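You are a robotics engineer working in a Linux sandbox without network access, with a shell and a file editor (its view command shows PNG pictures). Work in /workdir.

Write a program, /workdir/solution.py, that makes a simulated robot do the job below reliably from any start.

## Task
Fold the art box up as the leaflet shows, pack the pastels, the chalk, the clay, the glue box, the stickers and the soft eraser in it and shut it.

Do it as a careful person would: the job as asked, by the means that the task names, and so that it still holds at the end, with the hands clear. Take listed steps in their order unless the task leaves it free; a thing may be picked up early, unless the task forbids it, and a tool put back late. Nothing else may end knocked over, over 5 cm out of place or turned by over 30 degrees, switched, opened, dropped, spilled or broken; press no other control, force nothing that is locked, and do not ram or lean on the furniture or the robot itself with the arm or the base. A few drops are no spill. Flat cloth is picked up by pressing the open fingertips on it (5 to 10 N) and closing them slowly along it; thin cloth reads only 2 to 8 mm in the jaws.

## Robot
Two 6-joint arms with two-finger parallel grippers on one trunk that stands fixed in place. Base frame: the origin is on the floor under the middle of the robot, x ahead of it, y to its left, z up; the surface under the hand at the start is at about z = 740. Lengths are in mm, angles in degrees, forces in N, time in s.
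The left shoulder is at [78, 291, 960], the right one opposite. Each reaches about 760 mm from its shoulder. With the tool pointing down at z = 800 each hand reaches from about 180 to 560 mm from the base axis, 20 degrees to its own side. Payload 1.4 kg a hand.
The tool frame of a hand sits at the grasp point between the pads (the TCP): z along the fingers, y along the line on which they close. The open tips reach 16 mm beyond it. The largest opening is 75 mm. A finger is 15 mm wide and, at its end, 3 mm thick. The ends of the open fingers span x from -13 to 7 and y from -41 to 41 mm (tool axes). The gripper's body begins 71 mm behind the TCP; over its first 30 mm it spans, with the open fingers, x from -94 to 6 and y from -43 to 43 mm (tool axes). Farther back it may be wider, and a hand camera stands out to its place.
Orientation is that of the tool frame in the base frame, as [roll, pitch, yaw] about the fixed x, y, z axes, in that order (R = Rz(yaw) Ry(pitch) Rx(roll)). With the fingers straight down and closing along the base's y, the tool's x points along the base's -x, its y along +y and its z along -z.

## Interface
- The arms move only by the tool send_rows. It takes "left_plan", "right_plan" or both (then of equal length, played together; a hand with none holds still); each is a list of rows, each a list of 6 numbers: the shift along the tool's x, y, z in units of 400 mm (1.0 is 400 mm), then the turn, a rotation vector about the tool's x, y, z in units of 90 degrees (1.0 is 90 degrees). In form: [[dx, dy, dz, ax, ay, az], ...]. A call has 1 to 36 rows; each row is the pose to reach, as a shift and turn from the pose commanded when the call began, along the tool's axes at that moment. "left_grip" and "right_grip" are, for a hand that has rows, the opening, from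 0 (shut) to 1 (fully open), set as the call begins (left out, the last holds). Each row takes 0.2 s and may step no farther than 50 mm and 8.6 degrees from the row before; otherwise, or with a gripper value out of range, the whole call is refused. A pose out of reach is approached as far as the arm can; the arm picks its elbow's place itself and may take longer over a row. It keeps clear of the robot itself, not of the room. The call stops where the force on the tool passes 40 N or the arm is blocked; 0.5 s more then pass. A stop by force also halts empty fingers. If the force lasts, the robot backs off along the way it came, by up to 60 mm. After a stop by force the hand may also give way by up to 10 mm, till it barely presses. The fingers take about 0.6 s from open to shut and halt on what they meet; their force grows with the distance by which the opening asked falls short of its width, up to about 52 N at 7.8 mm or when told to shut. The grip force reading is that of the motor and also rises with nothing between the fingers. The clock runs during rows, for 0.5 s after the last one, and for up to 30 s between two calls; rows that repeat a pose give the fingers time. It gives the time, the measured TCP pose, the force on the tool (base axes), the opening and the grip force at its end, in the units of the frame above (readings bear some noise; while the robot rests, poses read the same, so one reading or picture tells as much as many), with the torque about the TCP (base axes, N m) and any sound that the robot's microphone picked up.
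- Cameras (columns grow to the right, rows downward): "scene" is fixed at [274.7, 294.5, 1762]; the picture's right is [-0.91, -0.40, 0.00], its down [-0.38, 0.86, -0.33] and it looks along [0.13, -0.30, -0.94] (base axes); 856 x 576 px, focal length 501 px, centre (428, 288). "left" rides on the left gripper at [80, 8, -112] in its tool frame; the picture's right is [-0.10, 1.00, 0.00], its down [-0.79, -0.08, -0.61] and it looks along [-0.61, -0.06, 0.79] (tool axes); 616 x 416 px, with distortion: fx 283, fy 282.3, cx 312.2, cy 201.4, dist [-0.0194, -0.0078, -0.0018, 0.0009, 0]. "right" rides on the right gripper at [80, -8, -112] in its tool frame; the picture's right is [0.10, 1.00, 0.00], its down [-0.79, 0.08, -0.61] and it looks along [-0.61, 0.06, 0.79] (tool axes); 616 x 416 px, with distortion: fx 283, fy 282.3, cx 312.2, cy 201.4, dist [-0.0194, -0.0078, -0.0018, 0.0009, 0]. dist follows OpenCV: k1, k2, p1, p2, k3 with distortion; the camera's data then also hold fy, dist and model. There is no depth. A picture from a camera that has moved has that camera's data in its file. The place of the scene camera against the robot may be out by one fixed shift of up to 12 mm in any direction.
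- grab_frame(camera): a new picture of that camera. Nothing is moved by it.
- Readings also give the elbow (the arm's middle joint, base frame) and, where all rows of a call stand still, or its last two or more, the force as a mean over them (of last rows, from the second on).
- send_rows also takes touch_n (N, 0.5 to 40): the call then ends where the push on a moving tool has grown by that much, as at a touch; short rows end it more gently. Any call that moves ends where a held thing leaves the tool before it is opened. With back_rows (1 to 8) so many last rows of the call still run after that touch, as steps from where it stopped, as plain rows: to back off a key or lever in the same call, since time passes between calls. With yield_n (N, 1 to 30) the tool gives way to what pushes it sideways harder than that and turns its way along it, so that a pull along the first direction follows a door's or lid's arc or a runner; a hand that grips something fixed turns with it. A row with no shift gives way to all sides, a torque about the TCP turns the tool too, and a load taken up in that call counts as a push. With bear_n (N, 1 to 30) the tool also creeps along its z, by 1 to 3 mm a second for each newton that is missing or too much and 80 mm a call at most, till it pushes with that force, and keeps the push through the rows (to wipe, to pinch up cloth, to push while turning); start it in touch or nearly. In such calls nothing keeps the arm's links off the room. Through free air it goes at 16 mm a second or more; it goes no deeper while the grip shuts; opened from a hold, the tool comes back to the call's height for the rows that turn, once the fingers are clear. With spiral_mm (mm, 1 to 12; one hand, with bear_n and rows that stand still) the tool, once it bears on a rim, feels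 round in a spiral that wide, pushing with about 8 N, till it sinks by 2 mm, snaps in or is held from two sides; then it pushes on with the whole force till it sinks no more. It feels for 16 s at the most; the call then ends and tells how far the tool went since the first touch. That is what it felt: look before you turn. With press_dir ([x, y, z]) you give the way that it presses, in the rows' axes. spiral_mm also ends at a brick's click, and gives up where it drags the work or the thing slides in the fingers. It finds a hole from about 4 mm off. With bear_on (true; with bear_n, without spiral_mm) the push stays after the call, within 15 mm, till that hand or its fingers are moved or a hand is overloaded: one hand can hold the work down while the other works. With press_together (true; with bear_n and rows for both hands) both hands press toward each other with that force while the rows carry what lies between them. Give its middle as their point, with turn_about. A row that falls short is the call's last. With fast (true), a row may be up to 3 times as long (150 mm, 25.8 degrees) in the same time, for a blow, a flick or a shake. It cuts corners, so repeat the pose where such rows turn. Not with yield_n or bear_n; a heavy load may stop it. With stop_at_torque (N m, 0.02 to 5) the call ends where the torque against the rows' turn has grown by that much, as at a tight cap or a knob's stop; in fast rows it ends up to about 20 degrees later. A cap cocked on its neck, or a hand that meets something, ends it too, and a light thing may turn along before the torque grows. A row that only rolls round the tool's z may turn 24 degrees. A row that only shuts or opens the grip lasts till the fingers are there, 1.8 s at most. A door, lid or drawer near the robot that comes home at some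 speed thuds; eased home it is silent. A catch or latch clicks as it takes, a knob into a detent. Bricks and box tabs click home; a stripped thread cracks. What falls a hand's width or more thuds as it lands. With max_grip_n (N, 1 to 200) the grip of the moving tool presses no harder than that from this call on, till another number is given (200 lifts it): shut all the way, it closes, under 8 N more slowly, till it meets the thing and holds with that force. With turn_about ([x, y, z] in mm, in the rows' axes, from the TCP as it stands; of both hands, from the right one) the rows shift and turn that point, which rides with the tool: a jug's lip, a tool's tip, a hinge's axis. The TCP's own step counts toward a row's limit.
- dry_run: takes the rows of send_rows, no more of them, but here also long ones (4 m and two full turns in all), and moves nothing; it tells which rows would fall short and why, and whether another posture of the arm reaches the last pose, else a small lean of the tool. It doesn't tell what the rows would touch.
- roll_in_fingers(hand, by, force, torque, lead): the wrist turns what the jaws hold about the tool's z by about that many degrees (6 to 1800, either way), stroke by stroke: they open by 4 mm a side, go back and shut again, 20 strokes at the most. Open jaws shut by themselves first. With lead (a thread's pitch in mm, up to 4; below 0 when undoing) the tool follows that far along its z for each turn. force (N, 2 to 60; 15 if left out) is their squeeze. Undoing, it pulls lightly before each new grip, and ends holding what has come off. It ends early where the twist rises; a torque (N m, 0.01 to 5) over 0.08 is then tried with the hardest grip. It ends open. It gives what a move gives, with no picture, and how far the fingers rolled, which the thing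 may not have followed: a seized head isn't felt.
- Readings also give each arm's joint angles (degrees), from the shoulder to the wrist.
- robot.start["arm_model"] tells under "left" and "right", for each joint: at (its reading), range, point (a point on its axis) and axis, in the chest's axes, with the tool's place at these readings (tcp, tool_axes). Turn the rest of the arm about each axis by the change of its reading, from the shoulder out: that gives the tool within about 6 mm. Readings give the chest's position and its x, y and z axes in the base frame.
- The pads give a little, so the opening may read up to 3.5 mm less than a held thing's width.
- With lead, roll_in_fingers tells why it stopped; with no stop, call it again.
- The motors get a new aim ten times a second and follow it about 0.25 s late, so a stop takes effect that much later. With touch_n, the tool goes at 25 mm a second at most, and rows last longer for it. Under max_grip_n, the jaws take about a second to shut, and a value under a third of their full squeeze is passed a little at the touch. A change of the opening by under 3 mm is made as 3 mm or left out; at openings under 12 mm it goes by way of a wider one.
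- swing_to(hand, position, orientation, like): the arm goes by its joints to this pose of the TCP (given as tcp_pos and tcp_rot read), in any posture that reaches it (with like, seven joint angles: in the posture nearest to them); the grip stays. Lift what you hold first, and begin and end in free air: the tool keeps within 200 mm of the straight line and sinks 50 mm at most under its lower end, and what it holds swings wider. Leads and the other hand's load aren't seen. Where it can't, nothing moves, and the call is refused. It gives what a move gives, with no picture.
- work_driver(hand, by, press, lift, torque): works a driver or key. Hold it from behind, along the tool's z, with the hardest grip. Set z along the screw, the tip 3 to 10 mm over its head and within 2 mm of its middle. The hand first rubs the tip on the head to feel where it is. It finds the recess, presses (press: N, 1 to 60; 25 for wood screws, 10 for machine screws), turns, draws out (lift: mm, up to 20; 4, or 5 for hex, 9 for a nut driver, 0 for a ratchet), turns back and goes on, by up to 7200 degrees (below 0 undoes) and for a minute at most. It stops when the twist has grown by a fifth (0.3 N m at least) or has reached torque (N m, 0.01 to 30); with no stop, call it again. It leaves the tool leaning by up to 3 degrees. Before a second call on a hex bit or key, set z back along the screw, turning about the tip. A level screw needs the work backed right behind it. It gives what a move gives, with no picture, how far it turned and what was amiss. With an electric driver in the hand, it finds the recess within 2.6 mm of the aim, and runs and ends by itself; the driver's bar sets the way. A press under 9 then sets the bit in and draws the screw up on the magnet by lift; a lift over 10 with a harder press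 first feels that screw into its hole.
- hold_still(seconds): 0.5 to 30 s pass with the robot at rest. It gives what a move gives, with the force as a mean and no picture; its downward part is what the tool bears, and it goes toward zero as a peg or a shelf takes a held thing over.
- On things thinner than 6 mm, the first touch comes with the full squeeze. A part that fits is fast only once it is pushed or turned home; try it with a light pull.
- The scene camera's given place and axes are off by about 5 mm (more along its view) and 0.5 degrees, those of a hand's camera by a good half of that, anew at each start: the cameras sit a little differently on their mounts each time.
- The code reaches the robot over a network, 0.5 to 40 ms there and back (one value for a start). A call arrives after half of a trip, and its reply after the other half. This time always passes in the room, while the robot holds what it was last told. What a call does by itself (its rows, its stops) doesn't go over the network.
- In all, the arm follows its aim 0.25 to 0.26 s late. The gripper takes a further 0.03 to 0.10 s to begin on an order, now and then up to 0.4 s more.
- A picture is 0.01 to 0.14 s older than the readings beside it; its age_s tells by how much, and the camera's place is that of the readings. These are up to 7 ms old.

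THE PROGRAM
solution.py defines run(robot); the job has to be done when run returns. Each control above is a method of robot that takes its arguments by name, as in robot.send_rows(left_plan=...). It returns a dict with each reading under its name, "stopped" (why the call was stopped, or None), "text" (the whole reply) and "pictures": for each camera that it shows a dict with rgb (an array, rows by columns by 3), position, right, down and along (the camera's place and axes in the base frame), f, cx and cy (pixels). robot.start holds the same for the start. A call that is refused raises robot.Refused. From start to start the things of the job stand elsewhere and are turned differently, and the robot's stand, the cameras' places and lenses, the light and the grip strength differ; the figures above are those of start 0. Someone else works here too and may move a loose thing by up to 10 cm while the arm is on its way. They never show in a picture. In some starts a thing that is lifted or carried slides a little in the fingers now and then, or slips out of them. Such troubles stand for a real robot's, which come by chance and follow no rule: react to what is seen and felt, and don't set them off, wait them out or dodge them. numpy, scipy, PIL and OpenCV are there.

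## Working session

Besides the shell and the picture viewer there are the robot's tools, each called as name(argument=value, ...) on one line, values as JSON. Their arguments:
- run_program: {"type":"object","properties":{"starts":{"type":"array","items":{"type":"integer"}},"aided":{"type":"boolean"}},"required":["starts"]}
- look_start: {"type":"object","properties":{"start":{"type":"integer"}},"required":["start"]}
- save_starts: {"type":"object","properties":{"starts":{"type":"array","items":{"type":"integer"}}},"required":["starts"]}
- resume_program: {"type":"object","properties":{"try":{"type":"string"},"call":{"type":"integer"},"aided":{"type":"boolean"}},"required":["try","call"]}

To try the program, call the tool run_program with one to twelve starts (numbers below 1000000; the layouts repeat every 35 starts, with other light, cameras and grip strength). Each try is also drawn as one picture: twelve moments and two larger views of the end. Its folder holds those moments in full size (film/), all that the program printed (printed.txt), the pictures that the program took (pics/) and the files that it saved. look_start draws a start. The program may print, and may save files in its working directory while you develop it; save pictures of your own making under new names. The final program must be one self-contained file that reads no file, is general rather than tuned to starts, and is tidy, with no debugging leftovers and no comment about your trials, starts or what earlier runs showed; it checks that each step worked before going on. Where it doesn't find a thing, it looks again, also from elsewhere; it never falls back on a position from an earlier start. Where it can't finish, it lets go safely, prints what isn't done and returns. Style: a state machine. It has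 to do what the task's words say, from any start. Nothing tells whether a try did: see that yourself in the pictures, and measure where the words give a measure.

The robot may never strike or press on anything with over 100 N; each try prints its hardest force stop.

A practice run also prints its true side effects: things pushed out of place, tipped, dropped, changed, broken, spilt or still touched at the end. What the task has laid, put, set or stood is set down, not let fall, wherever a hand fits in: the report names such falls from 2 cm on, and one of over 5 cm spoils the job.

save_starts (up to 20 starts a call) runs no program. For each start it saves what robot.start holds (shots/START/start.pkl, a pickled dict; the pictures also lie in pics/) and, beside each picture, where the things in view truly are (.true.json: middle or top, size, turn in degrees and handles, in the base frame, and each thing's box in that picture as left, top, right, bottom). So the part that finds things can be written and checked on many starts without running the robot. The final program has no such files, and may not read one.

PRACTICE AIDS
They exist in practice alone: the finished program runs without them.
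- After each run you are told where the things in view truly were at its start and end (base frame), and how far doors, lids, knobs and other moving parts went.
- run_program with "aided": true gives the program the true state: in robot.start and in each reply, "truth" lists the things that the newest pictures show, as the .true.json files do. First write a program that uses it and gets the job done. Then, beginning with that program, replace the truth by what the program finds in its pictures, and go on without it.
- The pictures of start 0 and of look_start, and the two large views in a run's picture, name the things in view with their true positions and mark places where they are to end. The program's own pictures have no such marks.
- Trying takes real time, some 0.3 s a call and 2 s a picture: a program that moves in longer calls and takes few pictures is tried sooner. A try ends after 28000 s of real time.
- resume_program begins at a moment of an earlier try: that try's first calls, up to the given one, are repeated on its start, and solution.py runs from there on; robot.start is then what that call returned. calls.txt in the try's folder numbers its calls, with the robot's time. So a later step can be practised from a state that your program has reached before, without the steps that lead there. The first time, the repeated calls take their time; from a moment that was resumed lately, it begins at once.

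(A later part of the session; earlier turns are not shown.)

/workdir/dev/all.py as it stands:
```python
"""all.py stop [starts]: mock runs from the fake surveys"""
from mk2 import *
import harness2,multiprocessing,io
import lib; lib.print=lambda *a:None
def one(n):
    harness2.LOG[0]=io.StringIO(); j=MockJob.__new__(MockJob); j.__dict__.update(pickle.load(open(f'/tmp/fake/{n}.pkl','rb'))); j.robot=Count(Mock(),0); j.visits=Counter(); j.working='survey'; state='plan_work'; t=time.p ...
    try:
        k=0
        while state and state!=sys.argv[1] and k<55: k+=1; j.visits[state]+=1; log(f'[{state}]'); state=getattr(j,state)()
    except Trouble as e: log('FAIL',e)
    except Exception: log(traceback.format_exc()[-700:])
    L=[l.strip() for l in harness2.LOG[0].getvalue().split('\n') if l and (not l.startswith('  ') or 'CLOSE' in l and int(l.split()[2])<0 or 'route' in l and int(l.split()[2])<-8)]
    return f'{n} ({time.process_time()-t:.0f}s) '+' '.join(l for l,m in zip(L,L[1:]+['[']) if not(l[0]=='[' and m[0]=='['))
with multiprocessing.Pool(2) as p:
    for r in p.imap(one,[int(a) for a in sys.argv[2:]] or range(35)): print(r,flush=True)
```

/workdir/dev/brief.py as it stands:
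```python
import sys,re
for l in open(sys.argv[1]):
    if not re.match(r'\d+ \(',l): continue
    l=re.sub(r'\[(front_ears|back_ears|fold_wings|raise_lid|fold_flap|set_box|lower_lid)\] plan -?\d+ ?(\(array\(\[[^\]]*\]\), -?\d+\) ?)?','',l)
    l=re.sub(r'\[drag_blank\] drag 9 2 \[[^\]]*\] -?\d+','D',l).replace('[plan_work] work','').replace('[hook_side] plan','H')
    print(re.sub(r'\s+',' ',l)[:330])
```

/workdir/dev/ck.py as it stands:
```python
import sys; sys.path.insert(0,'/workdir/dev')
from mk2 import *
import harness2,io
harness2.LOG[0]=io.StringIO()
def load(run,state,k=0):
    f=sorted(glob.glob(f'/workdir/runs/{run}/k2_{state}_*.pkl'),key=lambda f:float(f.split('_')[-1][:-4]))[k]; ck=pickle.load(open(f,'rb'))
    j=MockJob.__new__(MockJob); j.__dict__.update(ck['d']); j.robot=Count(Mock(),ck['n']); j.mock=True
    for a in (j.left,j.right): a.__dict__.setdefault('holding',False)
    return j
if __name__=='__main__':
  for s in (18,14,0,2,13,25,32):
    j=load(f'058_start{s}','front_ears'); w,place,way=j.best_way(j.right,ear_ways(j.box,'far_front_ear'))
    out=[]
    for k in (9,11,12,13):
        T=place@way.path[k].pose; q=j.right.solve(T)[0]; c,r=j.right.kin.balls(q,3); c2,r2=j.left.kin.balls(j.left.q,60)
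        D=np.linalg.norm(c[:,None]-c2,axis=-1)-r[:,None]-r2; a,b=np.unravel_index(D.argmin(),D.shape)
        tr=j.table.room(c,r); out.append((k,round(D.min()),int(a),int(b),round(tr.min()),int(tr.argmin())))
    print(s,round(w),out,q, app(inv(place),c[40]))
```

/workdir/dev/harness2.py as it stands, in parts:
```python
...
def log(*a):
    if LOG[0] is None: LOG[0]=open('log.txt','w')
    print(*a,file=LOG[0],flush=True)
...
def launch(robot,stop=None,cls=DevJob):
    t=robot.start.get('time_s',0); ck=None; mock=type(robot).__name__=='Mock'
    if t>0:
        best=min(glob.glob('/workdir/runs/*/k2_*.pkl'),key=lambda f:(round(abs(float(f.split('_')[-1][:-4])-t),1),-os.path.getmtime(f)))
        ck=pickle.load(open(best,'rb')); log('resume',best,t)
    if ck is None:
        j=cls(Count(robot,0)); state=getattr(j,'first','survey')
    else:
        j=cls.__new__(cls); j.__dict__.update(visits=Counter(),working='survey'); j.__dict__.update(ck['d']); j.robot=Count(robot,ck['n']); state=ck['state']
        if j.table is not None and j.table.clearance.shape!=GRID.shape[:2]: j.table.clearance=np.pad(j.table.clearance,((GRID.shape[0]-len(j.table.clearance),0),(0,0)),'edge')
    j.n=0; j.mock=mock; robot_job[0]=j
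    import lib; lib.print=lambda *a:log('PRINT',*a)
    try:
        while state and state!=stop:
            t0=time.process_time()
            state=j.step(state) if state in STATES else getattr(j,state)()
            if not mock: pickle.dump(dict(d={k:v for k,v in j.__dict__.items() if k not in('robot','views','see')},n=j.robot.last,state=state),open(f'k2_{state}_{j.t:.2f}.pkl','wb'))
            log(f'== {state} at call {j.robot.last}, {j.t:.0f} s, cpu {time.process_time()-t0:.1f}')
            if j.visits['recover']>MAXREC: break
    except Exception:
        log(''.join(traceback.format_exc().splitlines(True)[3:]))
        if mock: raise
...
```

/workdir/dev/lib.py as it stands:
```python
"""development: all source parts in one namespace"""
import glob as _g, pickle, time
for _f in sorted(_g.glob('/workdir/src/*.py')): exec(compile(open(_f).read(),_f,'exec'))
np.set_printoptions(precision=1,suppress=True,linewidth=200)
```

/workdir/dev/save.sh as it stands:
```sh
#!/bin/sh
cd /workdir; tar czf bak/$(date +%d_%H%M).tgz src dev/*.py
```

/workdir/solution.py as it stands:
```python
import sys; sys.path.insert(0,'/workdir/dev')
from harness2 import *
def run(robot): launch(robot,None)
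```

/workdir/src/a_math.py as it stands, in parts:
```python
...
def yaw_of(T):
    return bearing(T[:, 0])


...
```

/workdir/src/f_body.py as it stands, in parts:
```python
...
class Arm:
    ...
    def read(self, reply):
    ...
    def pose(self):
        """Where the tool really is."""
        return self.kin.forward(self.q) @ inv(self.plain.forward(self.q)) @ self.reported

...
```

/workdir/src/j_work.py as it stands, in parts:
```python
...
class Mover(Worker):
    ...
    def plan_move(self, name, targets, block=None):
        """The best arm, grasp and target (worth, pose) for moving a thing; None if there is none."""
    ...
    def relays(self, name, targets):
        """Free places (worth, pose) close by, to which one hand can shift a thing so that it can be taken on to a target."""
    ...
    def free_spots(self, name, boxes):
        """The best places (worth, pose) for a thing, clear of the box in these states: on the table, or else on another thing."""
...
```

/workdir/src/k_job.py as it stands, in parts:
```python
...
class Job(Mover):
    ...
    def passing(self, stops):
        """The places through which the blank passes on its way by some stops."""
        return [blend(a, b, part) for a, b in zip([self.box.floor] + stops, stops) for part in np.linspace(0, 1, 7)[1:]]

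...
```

```bash
cd /workdir/dev; sed -i "s/j.__dict__.update(visits=Counter(),working='survey');/j.__dict__.update(visits=Counter(),working='survey',draws=Counter());/" harness2.py; sed -i "s/j.visits=Counter(); j.working/j.visits=Counter(); j.draws=Counter(); j.working/" all.py; sed -i "s/j=MockJob.__new__(MockJob); j.__dict__.update(ck\['d'\])/j=MockJob.__new__(MockJob); j.draws=Counter(); j.__dict__.update(ck['d'])/" ck.py; cat > q20.py <<'EOF'
from ck import *
import time
j=load('073_start4','recover',0); name='pastels'
floors=[j.box.floor,*j.passing(j.stops),j.place,j.place@pose([0,-70,0])]; boxes=[j.box.but(f) for f in floors]
F=j.free_spots(name,boxes); t=time.time(); R=j.relays(name,F); print(time.time()-t,[(T[:2,3].round().tolist(),round(yaw_of(T))) for _,T in R]); p=j.plan_move(name,R); print(p[0].side,p[2][:2,3],yaw_of(p[2]))
EOF
python3 q20.py; (time python3 all.py raise_sides > /tmp/all.txt) 2>&1 | grep real; python3 brief.py /tmp/all.txt | cut -c1-250
```

```text
1.339329719543457 [([490.0, -6.0], 0), ([490.0, -6.0], 180), ([510.0, 14.0], 0), ([510.0, 14.0], 180), ([510.0, 14.0], 45), ([510.0, 14.0], -135), ([510.0, 14.0], 90), ([510.0, 14.0], -90), ([510.0, 14.0], 135), ([510.0, 14.0], -45), ([530.0, 14.0], 0), ([530.0, 14.0], 180), ([530.0, 14.0], 45), ([530.0, 14.0], -135), ([530.0, 14.0], 135), ([530.0, 14.0], -45), ([530.0, 34.0], 0), ([530.0, 34.0], 180), ([530.0, 34.0], 45), ([530.0, 34.0], -135), ([530.0, 34.0], 90), ([530.0, 34.0], -90), ([550.0, 14.0], 0), ([550.0, 14.0], 180), ([550.0, 14.0], 45), ([550.0, 14.0], -135), ([550.0, 34.0], 0), ([550.0, 34.0], 180), ([550.0, 34.0], 45), ([550.0, 34.0], -135), ([550.0, 34.0], 90), ([550.0, 34.0], -90), ([570.0, 14.0], 0), ([570.0, 14.0], 180), ([550.0, 54.0], 0), ([550.0, 54.0], 180)]
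left [490.1  -6.4] 180.0
real	1m37.706s
0 (5s) 0.5 [415. -34.] -20 [(415, -34, -20)] {'chalk', 'pastels'} ['pastels', 'chalk'] 30 D H 7 
1 (4s) 12.4 [415. -50.] -20 [(427, -50, -20)] set() [] 0 D H 7 
2 (4s) 7.7 [415. -82.] -20 [(427, -82, -20)] {'chalk'} ['chalk'] 0 D H 7 
3 (4s) 7.3 [400. -34.] -15 [(400, -34, -15)] {'chalk'} ['chalk'] 0 D D H 7 
4 (14s) -19.7 [ 400. -130.] -15 [(410, -328, -15), (400, -130, -15)] {'chalk', 'pastels', 'clay'} ['pastels', 'clay'] 0 D [drag_blank] drag 8 2 [ 402. -168.] -15 CLOSE right -17 [-61.5 75.6 1.4] D H 7 
5 (6s) 8.4 [415. -50.] -20 [(401, -33, -20), (415, -50, -20)] {'soft eraser'} ['soft eraser'] 0 D H 7 
6 (6s) 6.6 [400. -50.] -20 [(400, -50, -20)] {'pastels'} ['pastels'] 30 D H 7 
7 (7s) -11.7 [ 400. -130.] -15 [(279, -276, -28), (400, -130, -15)] {'clay'} [] 0 [drag_blank] drag 8 2 [ 314. -304.] -45 D D CLOSE right -45 [121.9 176.5 1.4] H 7 
8 (6s) 6.9 [400. -50.] -15 [(400, -50, -15)] {'soft eraser'} ['soft eraser'] 0 D D H 7 
9 (4s) 5.8 [415. -66.] -20 [(415, -66, -20)] {'clay'} ['clay'] 30 D H 7 
10 (6s) 3.7 [415. -82.] -20 [(389, -160, -6), (415, -82, -20)] {'clay', 'pastels'} ['clay'] 0 D D H 7 
11 (4s) 9.7 [415. -66.] -20 [(415, -66, -20)] set() [] 30 D H 7 
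12 (7s) 7.7 [400. -50.] -15 [(436, -50, -15)] {'chalk'} ['chalk'] 0 D H 7 
13 (4s) 3.0 [ 400. -114.] -10 [(400, -114, -10)] set() [] 0 D H 7 
14 (5s) 9.7 [400. -50.] -15 [(436, -50, -15)] set() ['chalk'] 0 D H 7 
15 (5s) 4.4 [400. -82.] -15 [(376, -82, -15)] {'clay'} ['clay'] 0 D H 1 CLOSE left -1 [-87.8 21.4 105.7] 
16 (6s) 3.6 [415. -82.] -20 [(427, -82, -20)] {'soft eraser', 'pastels'} ['pastels', 'soft eraser'] 0 D D H 7 
17 (5s) 9.0 [400. -66.] -15 [(400, -66, -15)] set() ['soft eraser'] 0 D D H 7 
18 (6s) 9.2 [400. -2.] -20 [(424, -2, -20)] set() ['chalk'] 30 D H 7 
19 (4s) 3.0 [415. -98.] -15 [(415, -98, -15)] {'clay'} ['clay'] 0 D H 7 
20 (5s) 5.7 [400. -98.] -15 [(436, -98, -15)] {'pastels'} ['pastels'] 0 D H 7 
21 (7s) 6.4 [415. -50.] -20 [(474, -76, 5), (427, -50, -20)] {'clay'} ['pastels', 'clay'] 0 D D H 7 
22 (5s) 5.4 [400. -82.] -15 [(400, -82, -15)] {'clay'} ['clay'] 0 D H 7 
23 (4s) 8.3 [415. -66.] -20 [(427, -66, -20)] {'soft eraser'} ['soft eraser'] 0 D H 7 
24 (4s) -6.3 [415. -50.] -20 [(415, -50, -20)] {'chalk', 'pastels'} ['pastels', 'chalk'] 60 D H 7 
25 (5s) 5.9 [400. -98.] -15 [(436, -98, -15)] {'stickers'} ['stickers'] 0 D H 7 
26 (4s) 8.0 [400. -98.] -10 [(400, -98, -10)] set() [] 0 D H 7 
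27 (4s) 8.3 [415. -66.] -20 [(427, -66, -20)] {'chalk'} ['chalk'] 0 D H 7 
28 (5s) 2.5 [415. -98.] -15 [(415, -98, -15)] {'soft eraser'} ['soft eraser'] 0 D D H 7 
29 (5s) 7.2 [415. -82.] -20 [(414, -59, 12), (415, -82, -20)] set() [] 0 D D H 7 
30 (6s) 8.7 [415. -50.] -20 [(478, -72, -10), (427, -50, -20)] {'pastels'} ['pastels'] 0 D D H 7 
31 (4s) 5.3 [415. -50.] -20 [(415, -50, -20)] {'pastels'} ['pastels'] 60 D H 7 
32 (8s) 6.4 [400. -34.] -15 [(433, 2, 16), (436, -34, -15)] {'stickers'} ['stickers', 'clay'] 0 D D H 7 
33 (7s) 4.4 [400. -98.] -15 [(436, -98, -15)] {'clay'} ['pastels', 'glue box', 'clay'] 0 draw clay [621. 105.] [637. 163.] D H 7 
34 (4s) -2.7 [415. -34.] -20 [(415, -34, -20)] {'glue box'} ['glue box'] 60 D H 7 
```

```bash
cd /workdir/dev; cat build.py; python3 build.py; cd ..; python3 -c "
import ast,builtins,sys
src=open('solution.py').read(); t=ast.parse(src)
names={n.id for n in ast.walk(t) if isinstance(n,ast.Name) and isinstance(n.ctx,ast.Load)}
stored={n.id for n in ast.walk(t) if isinstance(n,ast.Name) and isinstance(n.ctx,ast.Store)}|{n.name for n in ast.walk(t) if isinstance(n,(ast.FunctionDef,ast.ClassDef))}|{a.arg for n in ast.walk(t) if isinstance(n,ast.arguments) for a in n.args+n.kwonlyargs+[x for x in (n.vararg,n.kwarg) if x]}|{(a.asname or a.name).split('.')[0] for n in ast.walk(t) if isinstance(n,(ast.Import,ast.ImportFrom)) for a in n.names}|{n.name for n in ast.walk(t) if isinstance(n,ast.ExceptHandler)}
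print('undefined',names-stored-set(dir(builtins)))
print('unused',sorted(s for s in stored-names if s and src.count(s)<2))
attrs={n.attr for n in ast.walk(t) if isinstance(n,ast.Attribute) and isinstance(n.value,ast.Name) and n.value.id=='self' and isinstance(n.ctx,ast.Load)}
st={n.attr for n in ast.walk(t) if isinstance(n,ast.Attribute) and isinstance(n.ctx,ast.Store)}|stored
print('attrs',attrs-st)
"; wc solution.py; sed -n 1,118p dev/harness2.py | cut -c1-260
```

```text
"""writes the self-contained program: build.py [path]"""
import glob,re,sys,ast
s=''.join(open(f).read() for f in sorted(glob.glob('/workdir/src/*.py')))
s=''.join(l for l in s.splitlines(True) if not re.match(r'\s*\[?self\.(log|rep|record|found)\(',l))
ast.parse(s); assert 'self.log' not in s and 'self.rep(' not in s
open(sys.argv[1] if len(sys.argv)>1 else '/workdir/solution.py','w').write(s); print(s.count('\n'),'lines')
2756 lines
undefined set()
unused ['__getitem__']
attrs set()
  2756  18187 145610 solution.py
"""development only: truth-based look, checkpoints, snapshots"""
from lib import *
import re,glob,os,json,traceback
CAL25={'left':[0.24,0.26,0.29,-0.64,1.06,-2.56],'right':[0.29,-0.18,0.8,-1.46,0.75,2.89]}
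LOG=[None]
def log(*a):
    if LOG[0] is None: LOG[0]=open('log.txt','w')
    print(*a,file=LOG[0],flush=True)
NAME={'art box':'floor','art box left side':'near','art box right side':'far','art box left front ear':'near_front_ear','art box right front ear':'far_front_ear',
'art box left back ear':'near_back_ear','art box right back ear':'far_back_ear','art box front wall':'front','art box wall top':'top','art box inner wall':'inner','art box back wall':'back',
'art box lid':'lid','art box lid flap':'flap','art box left lid wing':'near_wing','art box right lid wing':'far_wing'}
SHORT={n:''.join(w[0] for w in n.split('_')) if '_' in n else n for n in PANELS}
class Count:
    def __init__(s,r,n): s.r=r; s.n=n; s.last=n; s.start=r.start; s.Refused=r.Refused
    def __getattr__(s,k):
        f=getattr(s.r,k)
        def g(**a):
            o=f(**a); s.n+=1
            if k!='grab_frame': s.last=s.n
            return o
        return g
def floor_from(T,prev):
    b=T.get('art box')
    if not b: return prev
    B=on_table(*b['centre'][:2],b['yaw']); P=[((0,0),b['centre'][:2])]
    if b['tilt']>2: return None
    for n,t in T.items():
        k=NAME.get(n)
        if k in('near','far','front','back'): P.append((PANELS[k].hinge,t['pivot'][:2]))
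        if k=='lid' and 'art box back wall' in T: P.append(((0,86.6+53.1*cos(T['art box back wall']['now'])),t['pivot'][:2]))
        if k=='flap' and 'art box back wall' in T and 'art box lid' in T:
            a=T['art box back wall']['now']; P.append(((0,86.6+53.1*cos(a)+163.1*cos(a+T['art box lid']['now'])),t['pivot'][:2]))
    if len(P)<3: return B
    a=np.array([complex(*p[0]) for p in P]); c=np.array([complex(*p[1]) for p in P]); z=np.sum((c-c.mean())*np.conj(a-a.mean())); z/=abs(z); o=c.mean()-z*a.mean()
    return on_table(o.real,o.imag,np.degrees(np.angle(z)))
def mirror_truth(T,m):
    if m==1 or not T: return T or []
    out=[]
    for t in T:
        t=dict(t); t['name']=t['name'].replace('left','@').replace('right','left').replace('@','right')
        for k in ('centre','pivot'):
            if k in t: t[k]=[t[k][0],-t[k][1],t[k][2]]
        if 'yaw' in t: t['yaw']=wrap(180-t['yaw'])
        out.append(t)
    return out
class Dev:
    log=staticmethod(log); mock=False
    def note(s,r):
        super().note(r); s.t=r['time_s']
        extra=[l for l in r.get('text','').split('\n') if l and not re.match(r'(left|right)_[a-z_ ]+: |chest|time_s|head pan|stops so far|(left|right) joints allow',l)]
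        if extra: log('   >>',extra)
        return r
    def go(s,paths,openings=(),**k):
        for a,p in paths.items():
            m=s.margin(a,[x.pose for x in steps(p)],dict(openings).get(a,a.opening),skip=PANELS).min()
            if m<3-6*(a.load is not None): log('  CLOSE',a.side,round(m),app(inv(s.box.floor)@steps(p)[-1].pose,TIP))
        return super().go(paths,openings,**k)
    def play(s,commands,*a,**k):
        super().play(commands,*a,**k)
        for arm in commands:
            g=gap(arm.command,arm.reported)
            if not s.mock and g[0]>15 and not s.touching(arm): log('  OFF',arm.side,g,'call',s.robot.n,arm.q,arm.plain.inverse(arm.command)[0])
    def touching(s,arm): return gap(arm.goal,arm.pose)[0]<12
    def route(s,a,*k):
        r=super().route(a,*k)
        if r[1]<0: log('  route',a.side,round(r[1]))
        return r
    def snap(s,tag,views=None,note=''):
        if s.mock: return
        views=views or [s.see(c) for c in (s.scene,s.left.camera,s.right.camera)]
        seen={t['name']:t for v in views for t in v.raw['truth']}; ims=[]
        for v in views:
            im=np.ascontiguousarray(v.raw['pic']['rgb'][:,:,::-1]); px=visible_edges(s.box,v).pixels if note else np.zeros((0,2))
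            if not v.camera.arm:
                p=app(s.box.floor,[0,50,30]); u=v.project(p); k=v.focal[0]/np.linalg.norm(p-v.pose[:3,3])*1.0
                im=cv2.warpAffine(im,np.array([[1/k,0,308-u[0]/k],[0,1/k,208-u[1]/k]]),(616,416),flags=cv2.INTER_CUBIC); px=(px-u)/k+[308,208]
            for p in px: cv2.circle(im,tuple((p*16).astype(int)),14,(0,0,255),-1,cv2.LINE_AA,4)
            ims.append(im)
        im=np.hstack(ims); cv2.putText(im,f'{s.n} {tag}',(5,25),0,.8,(0,0,255),2); cv2.imwrite(f'snap_{s.n:02d}.png',im)
        ang={NAME[n]:t['now'] for n,t in seen.items() if 'now' in t and n in NAME}; b=seen.get('art box'); Bt=floor_from(seen,None)
        if note: pickle.dump(dict(raw=[v.raw for v in views],before=s.before,box=s.box,cal={c.name:(c.mount,c.wood,c.arm and c.arm.kin.errors) for c in (s.scene,s.left.camera,s.right.camera)}),open(f'snap_{s.n:02d}.pkl','wb'))
        e='' if Bt is None else untwist(inv(s.shift@Bt)@s.box.floor)[[0,1,5]]
        log('SNAP',s.n,tag,note,s.box.floor[:2,3].round(),round(yaw_of(s.box.floor)),'err',e,'tilt',b and b['tilt'],' '.join(f"{SHORT[n]}={v:.0f}"+(f"/{ang[n]:.0f}" if n in ang and abs(ang[n]-v)>2.5 else '' if n in ang else '?') for n,v in s.box.angles.items()
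    def look(s,*a,**k):
        if s.mock: return
        s.before=(s.box,a,k); super().look(*a,**k); s.snap(' '.join(k) or 'look',s.views,f'{borne_out(s.box,s.views):.2f}')
    def inspect(s,arm,*a,**k):
        if s.mock: return s.face_panels(arm,k)
        return super().inspect(arm,*a,**k)
    def hover(s,arm,T,o):
        if s.mock: s.see=lambda c:None
        return super().hover(arm,T,o)
    def find_again(s,name,views=(),looks=0):
        if s.mock: return looks and s.face_thing(min((s.left,s.right),key=lambda a:gap(a.pose,s.blocks[name].pose)[0]),name)
        super().find_again(name,views,looks)
    def found(s,name,views,b):
        t={t['name']:t for v in views for t in v.raw['truth']}.get(name)
        pickle.dump(dict(raw=[v.raw for v in views],poses=[v.pose for v in views],wood=[v.camera.wood for v in views],name=name,box=s.box,blocks=s.things(name),before=s.blocks.get(name),shift=s.shift),open(f'thing_{s.robot.n:03d}.pkl','wb'))
        if t and b: log('  found',name,b.pose[:3,3],'err',b.pose[:3,3]-app(s.shift,t['centre']),round(wrap(yaw_of(b.pose)-t['yaw'],90 if name=='stickers' else 180)),b.size,'tilt',t.get('tilt'),'views',len(views))
    def rep(s,tag,a,off=TIP):
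        T=a.pose; B=s.box.floor; log(f'  {tag}: {a.side[0]} tip',app(inv(B)@T,off),'err',B[:3,:3].T@(app(T,off)-app(a.goal,off)),np.degrees(B[:3,:3].T@logr(T[:3,:3]@a.goal[:3,:3].T)),'F',B[:3,:3].T@a.force,'w',a.opening)
    def see(s,cam):
        balls=[a.kin.balls(a.q,a.opening) for a in (s.left,s.right)]; balls=[np.concatenate(p) for p in zip(*balls)]
        g=s.robot.grab_frame(camera=cam.name); p=g['pictures'][cam.name]; p=p if s.mirror==1 else reflected(p); v=View(cam,p,balls)
        v.raw=dict(cam=cam.arm.side if cam.arm else 'scene',pic=p,balls=balls,q=v.q,truth=mirror_truth(g.get('truth'),s.mirror),mirror=s.mirror,arms={a.side:(a.q,a.reported,a.command,a.opening) for a in (s.left,s.right)}); return v
    def recover(s):
        if s.mock: raise RuntimeError('recover')
        return super().recover()
    def record(s,views): pickle.dump([v.raw for v in views],open('views.pkl','wb'))
    def survey(s):
        r=super().survey()
        if r!='survey':
            import shots; n=int(os.getcwd().split('start')[-1]); T={t['name']:t for t in mirror_truth(list(shots.truth(n%35).values()),s.mirror)}; b=T['art box']; s.shift=s.box.floor@inv(floor_from(T,None))
            log('blank',s.box.floor[:2,3],round(yaw_of(s.box.floor),1),'err',s.box.floor[:2,3]-b['centre'][:2],round(wrap(yaw_of(s.box.floor)-b['yaw']),1),'offsets',s.left.kin.errors,s.right.kin.errors)
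            log('things',[(k[:4],(*(s.blocks[k].pose[:2,3]-T[k]['centre'][:2]).round().astype(int).tolist(),round(wrap(yaw_of(s.blocks[k].pose)-T[k]['yaw'],90 if k=='stickers' else 180)),s.blocks[k].size[2]) if k in s.blocks and k in T else k in s.blocks) for 
            log('table',s.table.pose[:2,3],round(yaw_of(s.table.pose),1),s.table.walls)
        return r
class DevJob(Dev,Job): pass
```

run_program(starts=[2018,2022])

```text
start 2018: the program ran to its end; ended at 953 s after 539 calls; force stops 0; side effects: none; picture: runs/074_start2018/film.png
truly, at the start (base frame, mm): art box middle [450.0, -146.0, 741.0], turned -5.0 degrees; pastels middle [320.0, 320.0, 748.0], turned -11.0 degrees; art box inside top [450.0, -145.0, 743.0], turned -5.0 degrees; chalk middle [648.0, 294.0, 750.0], turned 113.0 degrees; clay middle [432.0, 372.0, 749.0], turned 135.0 degrees; glue box middle [484.0, -450.0, 750.0], turned 136.0 degrees; stickers middle [621.0, -453.0, 750.0], turned 59.0 degrees; soft eraser middle [311.0, -321.0, 748.0], turned 119.0 degrees; art box left side middle [322.0, -136.0, 741.0], turned to 0.0 degrees (shut 90.0, open 0.0); art box left front ear middle [313.0, -248.0, 741.0], turned to -0.0 degrees (shut 90.0, open 0.0); art box left back ear middle [331.0, -24.0, 741.0], turned to 0.0 degrees (shut 90.0, open 0.0); art box front wall middle [440.0, -259.0, 741.0], turned to -0.0 degrees (shut 90.0, open 0.0); art box wall top middle [438.0, -289.0, 741.0], turned to -0.0 degrees (shut 90.0, open 0.0); art box back wall middle [459.0, -34.0, 741.0], turned to -0.0 degrees (shut 90.0, open 0.0); art box inner wall middle [436.0, -318.0, 741.0], turned to -0.0 degrees (shut 90.0, open 0.0); art box left lid wing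 middle [351.0, 87.0, 741.0], turned to 0.0 degrees (shut 90.0, open 0.0)
truly, at the end (base frame, mm): art box wall top middle [409.0, -139.0, 795.0], turned to 86.0 degrees (shut 90.0, open 0.0); art box front wall middle [410.0, -142.0, 768.0], turned to 89.5 degrees (shut 90.0, open 0.0); art box inner wall middle [408.0, -135.0, 769.0], turned to 93.2 degrees (shut 90.0, open 0.0); art box lid flap middle [408.0, -131.0, 766.0], turned to 85.2 degrees (shut 90.0, open 0.0); art box left side middle [295.0, -74.0, 768.0], turned to 89.7 degrees (shut 90.0, open 0.0); art box left lid wing middle [298.0, -69.0, 770.0], turned to 88.1 degrees (shut 90.0, open 0.0); art box lid middle [394.0, -50.0, 791.0], turned to 94.6 degrees (shut 90.0, open 0.0); art box back wall middle [380.0, 30.0, 768.0], turned to 87.7 degrees (shut 90.0, open 0.0); art box right lid wing middle [490.0, -36.0, 770.0], turned to 88.3 degrees (shut 90.0, open 0.0); art box right side middle [495.0, -40.0, 768.0], turned to 89.7 degrees (shut 90.0, open 0.0)
truly, parts that move: art box left side turns from 90 (shut) to 0 (open) degrees: 0 at the start, 0 to 161 on the way, 89.7 at the end; art box left front ear turns from 90 (shut) to 0 (open) degrees: -0 at the start, -77.9 to 145 on the way, 89.6 at the end; art box left back ear turns from 90 (shut) to 0 (open) degrees: 0 at the start, -77.8 to 172 on the way, 89.5 at the end; art box front wall turns from 90 (shut) to 0 (open) degrees: -0 at the start, -0 to 90.5 on the way, 89.5 at the end; art box wall top turns from 90 (shut) to 0 (open) degrees: -0 at the start, -0 to 96.6 on the way, 86 at the end; art box back wall turns from 90 (shut) to 0 (open) degrees: -0 at the start, -0.3 to 90.5 on the way, 87.7 at the end; art box inner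 wall turns from 90 (shut) to 0 (open) degrees: -0 at the start, -0 to 120.2 on the way, 93.2 at the end; art box left lid wing turns from 90 (shut) to 0 (open) degrees: 0 at the start, 0 to 150.1 on the way, 88.1 at the end
pack: an arm was stopped in row 16 (left hand): the held thing left the tool; the commanded pose is now the measured one
The box is folded up, packed and shut.

start 2022: the program ran to its end; ended at 916 s after 497 calls; force stops 0; side effects: none; picture: runs/074_start2022/film.png
truly, at the start (base frame, mm): art box middle [442.0, -141.0, 741.0], turned -20.0 degrees; pastels middle [545.0, 348.0, 748.0], turned -53.0 degrees; art box inside top [442.0, -140.0, 743.0], turned -20.0 degrees; chalk middle [389.0, 285.0, 750.0], turned -9.0 degrees; clay middle [651.0, 312.0, 749.0], turned -124.0 degrees; glue box middle [338.0, -437.0, 750.0], turned -50.0 degrees; stickers middle [428.0, -464.0, 750.0], turned 69.0 degrees; soft eraser middle [694.0, -342.0, 748.0], turned -116.0 degrees; art box left front ear middle [283.0, -204.0, 741.0], turned to -0.0 degrees (shut 90.0, open 0.0); art box front wall middle [403.0, -248.0, 741.0], turned to -0.0 degrees (shut 90.0, open 0.0); art box wall top middle [393.0, -276.0, 741.0], turned to -0.0 degrees (shut 90.0, open 0.0); art box inner wall middle [383.0, -304.0, 741.0], turned to -0.0 degrees (shut 90.0, open 0.0); art box left side middle [321.0, -98.0, 741.0], turned to 0.0 degrees (shut 90.0, open 0.0); art box right front ear middle [524.0, -291.0, 741.0], turned to -0.0 degrees (shut 90.0, open 0.0); art box left back ear middle [360.0, 8.0, 741.0], turned to 0.0 degrees (shut 90.0, open 0.0); art box right side middle [562.0, -185.0, 741.0], turned to 0.0 degrees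 (shut 90.0, open 0.0)
truly, at the end (base frame, mm): art box middle [372.0, -42.0, 741.0], turned 9.0 degrees; art box inside top [372.0, -40.0, 743.0], turned 9.0 degrees; art box wall top middle [386.0, -124.0, 795.0], turned to 78.4 degrees (shut 90.0, open 0.0); art box front wall middle [386.0, -128.0, 768.0], turned to 89.6 degrees (shut 90.0, open 0.0); art box inner wall middle [385.0, -121.0, 770.0], turned to 100.7 degrees (shut 90.0, open 0.0); art box lid flap middle [384.0, -116.0, 767.0], turned to 85.6 degrees (shut 90.0, open 0.0); art box left side middle [272.0, -58.0, 768.0], turned to 89.7 degrees (shut 90.0, open 0.0); art box left lid wing middle [276.0, -53.0, 771.0], turned to 91.0 degrees (shut 90.0, open 0.0); art box lid middle [371.0, -35.0, 792.0], turned to 94.2 degrees (shut 90.0, open 0.0); art box back wall middle [358.0, 45.0, 768.0], turned to 87.7 degrees (shut 90.0, open 0.0); art box right lid wing middle [468.0, -22.0, 771.0], turned to 88.3 degrees (shut 90.0, open 0.0); art box right side middle [472.0, -25.0, 768.0], turned to 89.7 degrees (shut 90.0, open 0.0)
truly, parts that move: art box left front ear turns from 90 (shut) to 0 (open) degrees: -0 at the start, -76.7 to 144.7 on the way, 89.6 at the end; art box front wall turns from 90 (shut) to 0 (open) degrees: -0 at the start, -0 to 90.5 on the way, 89.6 at the end; art box wall top turns from 90 (shut) to 0 (open) degrees: -0 at the start, -0 to 96.7 on the way, 78.4 at the end; art box inner wall turns from 90 (shut) to 0 (open) degrees: -0 at the start, -0 to 119.8 on the way, 100.7 at the end; art box left side turns from 90 (shut) to 0 (open) degrees: 0 at the start, 0 to 160.7 on the way, 89.7 at the end; art box right front ear turns from 90 (shut) to 0 (open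) degrees: -0 at the start, -75.1 to 146 on the way, 89.6 at the end; art box left back ear turns from 90 (shut) to 0 (open) degrees: 0 at the start, -76.6 to 172 on the way, 89.6 at the end; art box right side turns from 90 (shut) to 0 (open) degrees: 0 at the start, 0 to 160.5 on the way, 89.7 at the end
The box is folded up, packed and shut.
```

View /workdir/runs/074_start2022/film.png

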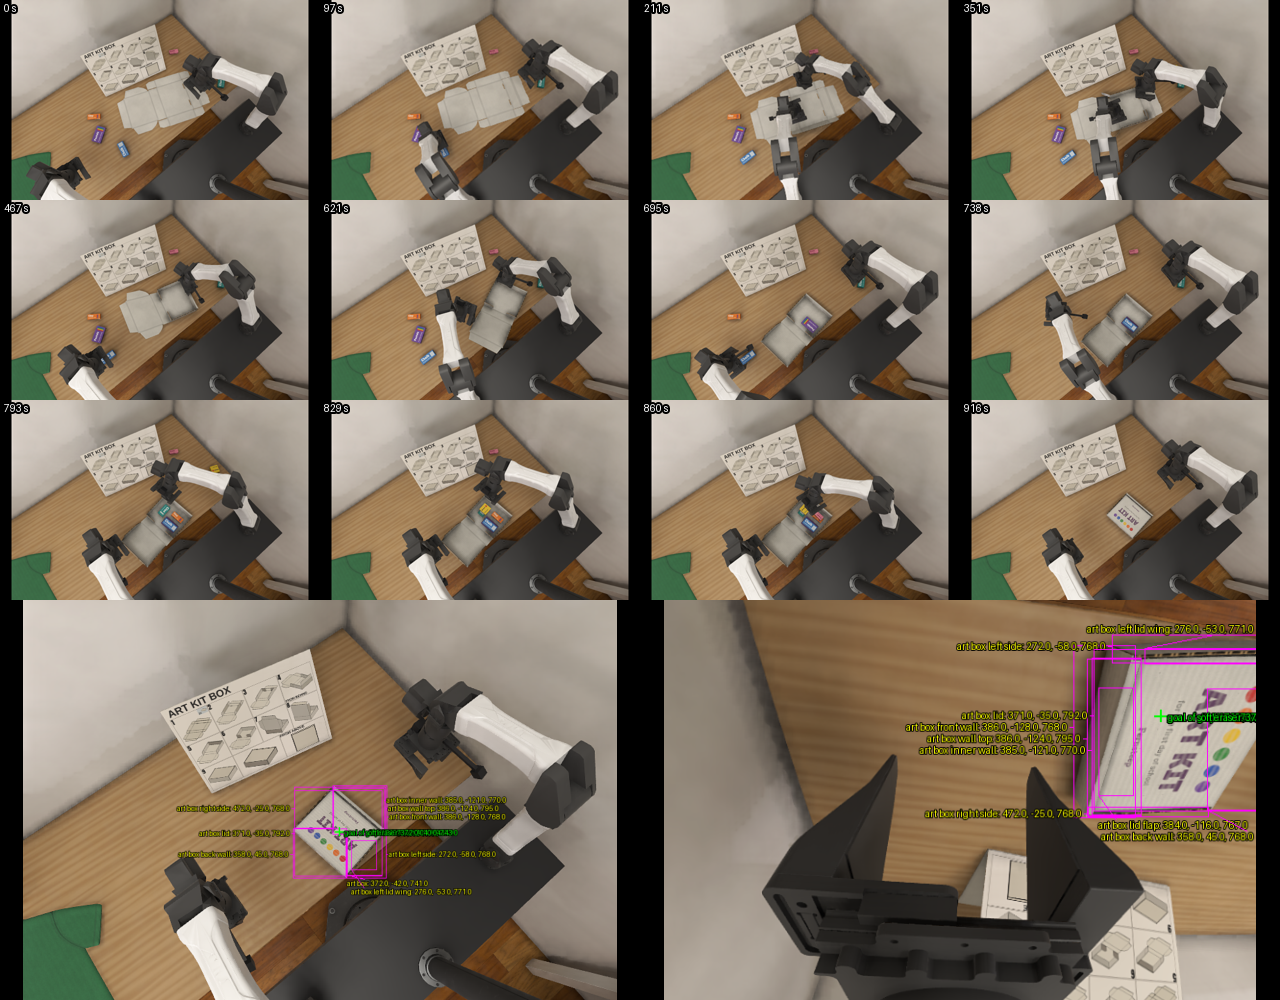

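```bash
cd /workdir; sh dev/save.sh; cp solution.py bak/solution_074.py; ls runs/074_start2022 runs/074_start2022/film | head -40; du -sh runs; df -h /workdir | tail -1
```

```text
runs/074_start2022:
calls.txt
film
film.png
pics
printed.txt
solution.py

runs/074_start2022/film:
00_0s.png
01_97s.png
02_211s.png
03_351s.png
04_467s.png
05_621s.png
06_695s.png
07_738s.png
08_793s.png
09_829s.png
10_860s.png
11_916s.png
16G	runs
/dev/vda        252G   18G   64G  22% /
```

```bash
cd /workdir; cat > dev/q21.py <<'EOF'
import glob,pickle,sys,re
sys.path.insert(0,'/workdir/dev')
from harness2 import *
for d in sorted(glob.glob('/workdir/runs/'+sys.argv[1]+'_*')):
    out=[]; L=open(d+'/log.txt').read().split('\n'); state=None; tags={}
    for l in L:
        if l.startswith('=='): state=l.split()[1]
        if l.startswith('SNAP'): tags[int(l.split()[1])]=state
    for f in sorted(glob.glob(d+'/snap_*.pkl')):
        n=int(f[-6:-4]); s=pickle.load(open(f,'rb')); T={t['name']:t for r in s['raw'] for t in r['truth']}
        if 'art box wall top' in T and T['art box wall top']['now']>50: out.append((tags.get(n),round(T['art box wall top']['now'])))
    print(d.split('/')[-1],' '.join((s[:7]+':' if k==0 or s!=out[k-1][0] else '')+str(v) for k,(s,v) in enumerate(out)))
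EOF
python3 dev/q21.py 069
```

```text
069_start0 back_ea:86 86 86 raise_l:86 86 86 fold_wi:86 86 86 86 86 fold_fl:86 86 set_box:86 pack:84 84 84 84 84 84 lower_l:84 tuck_fl:84 check_l:84
069_start12 back_ea:86 86 86 raise_l:86 86 fold_wi:86 86 86 86 86 86 86 86 fold_fl:86 86 set_box:86 pack:84 84 84 84 84 84 84 lower_l:84 tuck_fl:84 check_l:84
069_start13 back_ea:88 88 88 88 raise_l:87 88 fold_wi:87 87 87 87 87 87 87 fold_fl:87 87 set_box:87 pack:86 86 86 86 86 86 lower_l:85 tuck_fl:85 check_l:85
069_start14 back_ea:90 90 90 90 raise_l:89 89 90 fold_wi:89 89 89 89 89 89 89 fold_fl:89 89 set_box:89 pack:87 87 87 87 87 87 lower_l:86 tuck_fl:86 check_l:86
069_start15 back_ea:82 82 82 82 raise_l:81 81 82 fold_wi:82 82 81 81 81 81 81 81 fold_fl:81 81 set_box:81 pack:80 recover:80 pack:80 80 80 80 80 80 lower_l:80 tuck_fl:80 check_l:80
069_start17 back_ea:82 82 82 raise_l:81 81 82 fold_wi:81 81 81 81 81 81 81 81 fold_fl:80 80 set_box:80 pack:79 79 79 79 79 79 lower_l:79 tuck_fl:79 check_l:79
069_start2 back_ea:80 80 80 raise_l:80 80 fold_wi:80 80 80 80 79 79 79 79 fold_fl:79 79 set_box:79 pack:78 78 78 78 78 78 78 lower_l:78 tuck_fl:78 check_l:78
069_start3 back_ea:88 88 88 raise_l:88 88 fold_wi:88 88 88 88 87 87 87 fold_fl:87 87 set_box:87 pack:86 86 86 86 recover:86 pack:86 86 86 lower_l:85 tuck_fl:85 check_l:85
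069_start4 back_ea:90 90 90 90 90 raise_l:89 89 90 fold_wi:90 90 89 89 89 89 89 89 fold_fl:89 89 set_box:89 pack:88 88 88 88 88 88
069_start6 back_ea:81 80 80 raise_l:80 80 80 fold_wi:80 80 80 80 80 80 fold_fl:79 79 set_box:79 pack:78 78 78 78 78 78 78 lower_l:78 tuck_fl:78 check_l:78
069_start7 back_ea:92 92 92 raise_l:91 91 92 fold_wi:92 91 91 91 91 fold_fl:91 91 set_box:91 pack:90 90 90 90 90 recover:90 pack:90 90
069_start8 back_ea:85 85 85 raise_l:85 85 85 fold_wi:85 85 85 85 85 85 84 84 fold_fl:84 84 set_box:84 pack:83 83 83 83 83 83 83 lower_l:82 tuck_fl:82 check_l:82
```

```bash
cd /workdir; for s in 2 6 15 17 8 0 13 14 7; do echo "--- $s"; awk '/^== lock_front/{f=1} f{print} /^== back_ears/{if(f) exit}' runs/069_start$s/log.txt | grep -v "^==" | cut -c1-170; done; sed -n '/^def clamp_step/,/^def horn/p' src/h_moves.py; grep -n "^FRONT_HOLD\|^FRONT_GRIP" -A1 src/h_moves.py; grep -n "tab\|TAB" src/c_box.py
```

```text
--- 2
   >> ['heard: click, click']
  OFF right [20.6  3.2] call 187 [ 18.8  39.3 104.8  36.   90.5  38.8] [ 18.7  41.3 105.8  35.5  92.3  38.8]
  slid: r tip [  1.1 -83.9   4.6] err [  1.1  -0.7 -12.4] [-0.3 -0.6  0.1] F [-1.  -1.   7.8] w 9.5
  pressed: r tip [  0.1 -83.6  53.6] err [ 0.1 -0.8 -1.4] [-0.5 -0.4  0.2] F [-1.7 -1.7 26.4] w 0.0
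--- 6
  slid: r tip [  1.  -83.8   7.7] err [ 1.  -0.6 -9.3] [-0.2 -0.6  0. ] F [0.6 0.7 7.8] w 9.3
   >> ['heard: click, click']
  pressed: r tip [ -0.  -85.7  52.8] err [-0.  -3.  -2.2] [-0.7 -0.3  0.1] F [ 0.5 -0.5 26.1] w 0.0
--- 15
   >> ['heard: click, click']
  slid: r tip [  0.6 -84.3  11.6] err [ 0.6 -1.1 -5.4] [-0.1 -0.4 -0.1] F [-0.2  0.9  9. ] w 9.4
  pressed: r tip [  0.1 -84.6  54. ] err [ 0.1 -1.3 -1. ] [-0.4 -0.   0.1] F [-0.3 -1.1 26.2] w 0.0
--- 17
  slid: r tip [ -1.2 -82.7  14.9] err [-1.2  0.5 -2.1] [-0.2  0.   0.5] F [-1.5  0.1 11.5] w 9.4
   >> ['heard: click, click']
  pressed: r tip [ -0.8 -84.4  51.4] err [-0.8 -2.7 -3.6] [-0.6  0.1  0. ] F [ 0.4  0.9 24.7] w 0.0
--- 8
   >> ['heard: click, click']
  slid: r tip [  0.7 -81.5  13.2] err [ 0.7  1.7 -3.8] [-0.  -0.3 -0. ] F [ 0.   0.6 12.1] w 9.3
  pressed: r tip [ -1.1 -82.8  53. ] err [-1.1 -2.3 -2. ] [-0.7 -0.1  0.1] F [ 0.6  0.1 26.7] w 0.0
--- 0
   >> ['heard: click, click']
  slid: r tip [  0.9 -85.3   7.1] err [ 0.9 -2.1 -9.9] [-0.6 -0.4  0.3] F [-0.8 -0.7  7.6] w 9.2
  pressed: r tip [ -0.2 -85.8  52.9] err [-0.2 -1.5 -2.1] [-0.6 -0.1  0.1] F [ 0.3  0.4 26. ] w 0.0
--- 13
   >> ['heard: click, click']
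  slid: r tip [ -1.  -84.2  14.6] err [-1.  -1.  -2.4] [-0.4  0.3  0. ] F [-0.2 -1.  12. ] w 9.2
  pressed: r tip [ -1.  -85.   55.2] err [-1.  -1.8  0.2] [-0.3 -0.2 -0.1] F [-0.   0.6 27.3] w 0.0
--- 14
   >> ['heard: click, click']
  slid: r tip [ -0.2 -85.3   7.7] err [-0.2 -2.1 -9.3] [-0.7 -0.4  0.1] F [0.1 0.3 7.2] w 9.2
  pressed: r tip [  1.  -84.7  52.2] err [ 1.  -0.4 -2.8] [-0.3 -0.1 -0. ] F [ 0.2  0.2 24.3] w 0.0
--- 7
   >> ['heard: click, click']
  slid: r tip [  1.  -84.7  10.2] err [ 1.  -1.5 -6.8] [-0.5 -0.6  0.6] F [ 0.2 -0.4  8.7] w 9.2
  pressed: r tip [  0.2 -83.5  53.7] err [ 0.2  0.2 -1.3] [-0.4 -0.1  0.2] F [ 1.   0.3 25.9] w 0.0
def clamp_step(depth, lean=0, force=0, y=-83.2):
    """The jaws that deep over the doubled front wall, leaning about its top."""
    point = (0, 0, TIP[2] - depth)
    return Step(tip_at([0, y, 53], Rx(lean) @ FRONT_GRIP, point), (0, 0, -force), point)


FOLD_OPENING, FOLD_ENTRY = 44, 45
FLAP_GRIPS = [pinch(32, v, slant, camera) for v, slant in ((-50, -40), (0, -20), (0, 0), (0, 20), (50, 40)) for camera in (1, -1)]


def course(box, farthest, rest, floor=None):
    """The states of the box on its way to the farthest angles, and on to those at which it is let go."""
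    def toward(first, angles, part):
        return first.but(**{name: first.angles[name] * (1 - part) + angle * part for name, angle in angles.items()})

    states = [toward(box, farthest, part) for part in np.linspace(0, 1, 13)]
    if floor is not None:
        states = [state.but(blend(box.floor, floor, min(k / 6, 1))) for k, state in enumerate(states)]
    return states + [toward(states[-1], rest, part) for part in np.linspace(0, 1, 6)[1:]]


def let_go_at(farthest):
    """Where to let go of a crease: a little before the angle to which it springs back."""
    return farthest / 2 + 16


def tilted(floor, angle):
    """The floor, turned up about its front edge."""
    return floor @ about([0, -88, -CARD / 2], Rx(angle))


def fold_way(panel, grip, worth, states):
    """The hand slips over a panel and follows it through the states."""
    path, clear = [box[panel] @ grip for box in states], pose([0, 0, -FOLD_ENTRY])
    return Way(worth, states[:1] + states + states[-1:], steps([path[0] @ clear] + path + [path[-1] @ clear]),
               [FOLD_OPENING] * 2 + [3] * (len(states) - 1) + [25])


def ear_ways(box, ear, ends=(146, 140, 100, 85, 70)):
    """The ways to twist an ear in: all at once, or only part of the way."""
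    box, upward = placed(box), np.sign(box[ear][2, 1])
    now = box.angles[ear]
    return [fold_way(ear, pinch(43, 7 * upward, slant * upward, camera), (end - 146) / 2 - lead / 4,
                     course(box.but(**{ear: now + lead}), {ear: end}, {ear: let_go_at(end)}))
            for slant in (78, 90, 105) for camera in (1, -1) for lead in (0, 10) for end in ends if end > now + 45]


FLOOR_PRESS = press_path(0, 78, aim([0.2, -0.7, -1], [0, 1, 0]), 20)


def sweep_way(box, ear, lean, camera):
    """One finger sweeps an ear round into the box, and the jaws press it flat on its side wall."""
    box = placed(box)
    side, end = np.sign(box[ear][:2, 3])
    R = aim([0, -sin(lean) * end, -cos(lean)], [0, camera * end, 0])
    start = min(box.angles[ear], 20)
    stages = [(start, 24, 62)] + [(angle, 11, 62) for angle in np.linspace(start, 135, 9)]
    path = []
    for angle, clear, opening in stages:
        frame, point = box.but(**{ear: angle})[ear], (-7, np.sign(-side * R[0, 1]) * (opening / 2 + 5), TIP[2] - 18)
        push = 0.5 + max(angle, 0) / 150 if clear < 20 else 0
        path.append(Step(tip_at([*app(frame, [35, 0, -clear])[:2], 46], R, point), frame[:3, 2] * push, point))
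    shut = tip_at([side * 100, end * 47, 28], R)
    angles, _, openings = zip(stages[0], *stages, (178, 0, 0), (90, 0, 40))
    return Way(lean * camera / 30, [box.but(**{ear: angle}) for angle in angles],
               [Step(up(path[0].pose, 55))] + path + [Step(shut), Step(up(shut, 60))], openings)


def sweep_ways(box, ear):
    return [sweep_way(box, ear, lean, camera) for lean in (0, 15, 30) for camera in (1, -1)]


# the back wall's and the lid's angles, the fingertips' distance from the lid's crease and from its face, their lean and push
LID_RAISING = ((45, 0, 142, 11, 60, 0.3), (60, 4, 135, 5, 60, 0.5), (70, 8, 110, 4, 58, 0.8), (80, 10, 85, 4, 56, 1),
               (90, 12, 70, 4, 55, 1.5))
LID_LOWERING = ((90, 22, 75, 4, 55, 1.8), (90, 35, 85, 4, 52, 1.9), (90, 50, 100, 4, 46, 1.9), (90, 63, 112, 3, 40, 1.9))
LID_TUCKING = ((90, 70, 116, 3, 35, 5), (90, 78, 118, 3, 35, 8))
HORN_OPENING, HORN_LEANS = 21, (44, 20)


def lid_step(box, heading, back, lid, along, clear, lean, force):
    """The shut fingers push on the lid's outer face."""
    face = placed(box).but(back=back, lid=lid)['lid']
    return Step(tip_at(app(face, [along, 0, -clear]), Rz(heading) @ Rx(-lean) @ FRONT_GRIP), face[:3, 2] * force)


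def horn_step(lean, depth=8, push=0, press=0):
5:FRONT_GRIP = aim(DOWN, [-1, 0, 0])
6:FRONT_HOLD = tip_at([0, -83.2, 18], FRONT_GRIP)
7-REST = {'left': pose([330, 300, 960], FRONT_GRIP), 'right': pose([330, -300, 960], FRONT_GRIP)}
5:TABLE, CARD = 740.0, 2.8
85:def on_table(x, y, yaw):
86:    """The pose of the box's floor lying on the table."""
87:    return pose([x, y, TABLE + CARD / 2], Rz(yaw))
```

```bash
cd /workdir; sed -n '/^def roll_paths/,/^def clamp_step/p' src/h_moves.py; cat dev/x.py | head -30; cat dev/usex.sh; sed -n 119,150p dev/harness2.py | cut -c1-240
```

```text
def roll_paths(box):
    """The inner finger rolls the inner wall over the ears; each path comes with the opening of the jaws."""
    box = placed(box)

    def at(front, roll, lean, opening, force=0, u=40, shift=(0, 0, 0)):
        wall, point = box.but(front=front, top=roll / 2, inner=roll / 2)['inner'], (-3, opening / 2 + 1.5, TIP[2])
        return Step(tip_at(app(wall, [u, 0, -3]) + shift, Rx(lean) @ FRONT_GRIP, point), wall[:3, 2] * force, point)

    leans = {0: 30, 15: 30, 30: 28, 45: 26, 60: 22, 75: 18, 90: 14, 105: 8}
    start, rolled = box.angles['front'], np.clip(box.angles['top'] + box.angles['inner'], 0, 100)
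    first = rolled, np.interp(rolled, list(leans), list(leans.values())), 60
    way = [at(start, *first, shift=shift) for shift in ((0, -32, 40 + rolled / 4), (0, -30 + rolled / 8, -4 + rolled / 4), (0, 0, 0))]
    way += [at(front, *first, force) for front, force in ((60, 1.5), (75, 2), (90, 3)) if front > start]
    way += [at(90, roll, lean, 60, 7) for roll, lean in leans.items() if roll > rolled]
    return [(way, 60)] + [([at(90, roll, lean, w, 7)], w) for roll, lean, w in ((120, 0, 56), (135, -8, 50), (150, -14, 42))]


def clamp_step(depth, lean=0, force=0, y=-83.2):
from harness2 import *
class X(DevJob):
    def recover(s):
        a=s.left; s.let_go(s.right); s.rep('start',a)
        T=up(a.reported,60); turn=Rotation.from_matrix(T[:3,:3]).as_euler('xyz',degrees=True)
        try: s.note(s.robot.swing_to(hand='left',position=T[:3,3].tolist(),orientation=turn.tolist())); log('swung',a.reported[:3,3])
        except Exception as e:
            log('refused',e)
            try: s.play({a:[pose([25,0,0])@a.command]},{}); log('ahead',a.reported[:3,3],a.force)
            except Trouble as e: log('x',e)
            try: s.go({a:a.pose},wait=2); log('eased',a.reported[:3,3],a.force)
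            except Trouble as e: log('x',e)
            try: s.lift_off(a); log('lifted',a.reported[:3,3],a.force)
            except Trouble as e: log('x',e)
        s.snap('after')
        return None
def run(robot): launch(robot,None,X)
printf "import sys; sys.path.insert(0,'/workdir/dev')\nfrom x import run\n" > /workdir/solution.py
cd /workdir/dev && python3 -c "import x"
View.__getstate__=lambda v:{k:x for k,x in v.__dict__.items() if k not in('blue','hue','card','blank','raw')}
def launch(robot,stop=None,cls=DevJob):
    t=robot.start.get('time_s',0); ck=None; mock=type(robot).__name__=='Mock'
    if t>0:
        best=min(glob.glob('/workdir/runs/*/k2_*.pkl'),key=lambda f:(round(abs(float(f.split('_')[-1][:-4])-t),1),-os.path.getmtime(f)))
        ck=pickle.load(open(best,'rb')); log('resume',best,t)
    if ck is None:
        j=cls(Count(robot,0)); state=getattr(j,'first','survey')
    else:
        j=cls.__new__(cls); j.__dict__.update(visits=Counter(),working='survey',draws=Counter()); j.__dict__.update(ck['d']); j.robot=Count(robot,ck['n']); state=ck['state']
        if j.table is not None and j.table.clearance.shape!=GRID.shape[:2]: j.table.clearance=np.pad(j.table.clearance,((GRID.shape[0]-len(j.table.clearance),0),(0,0)),'edge')
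    j.n=0; j.mock=mock; robot_job[0]=j
    import lib; lib.print=lambda *a:log('PRINT',*a)
    try:
        while state and state!=stop:
            t0=time.process_time()
            state=j.step(state) if state in STATES else getattr(j,state)()
            if not mock: pickle.dump(dict(d={k:v for k,v in j.__dict__.items() if k not in('robot','views','see')},n=j.robot.last,state=state),open(f'k2_{state}_{j.t:.2f}.pkl','wb'))
            log(f'== {state} at call {j.robot.last}, {j.t:.0f} s, cpu {time.process_time()-t0:.1f}')
            if j.visits['recover']>MAXREC: break
    except Exception:
        log(''.join(traceback.format_exc().splitlines(True)[3:]))
        if mock: raise
MAXREC=5
robot_job=[None]
def _copy(v):
    o=View.__new__(View); o.__dict__.update(v.__dict__); return o
View.__copy__=_copy
```

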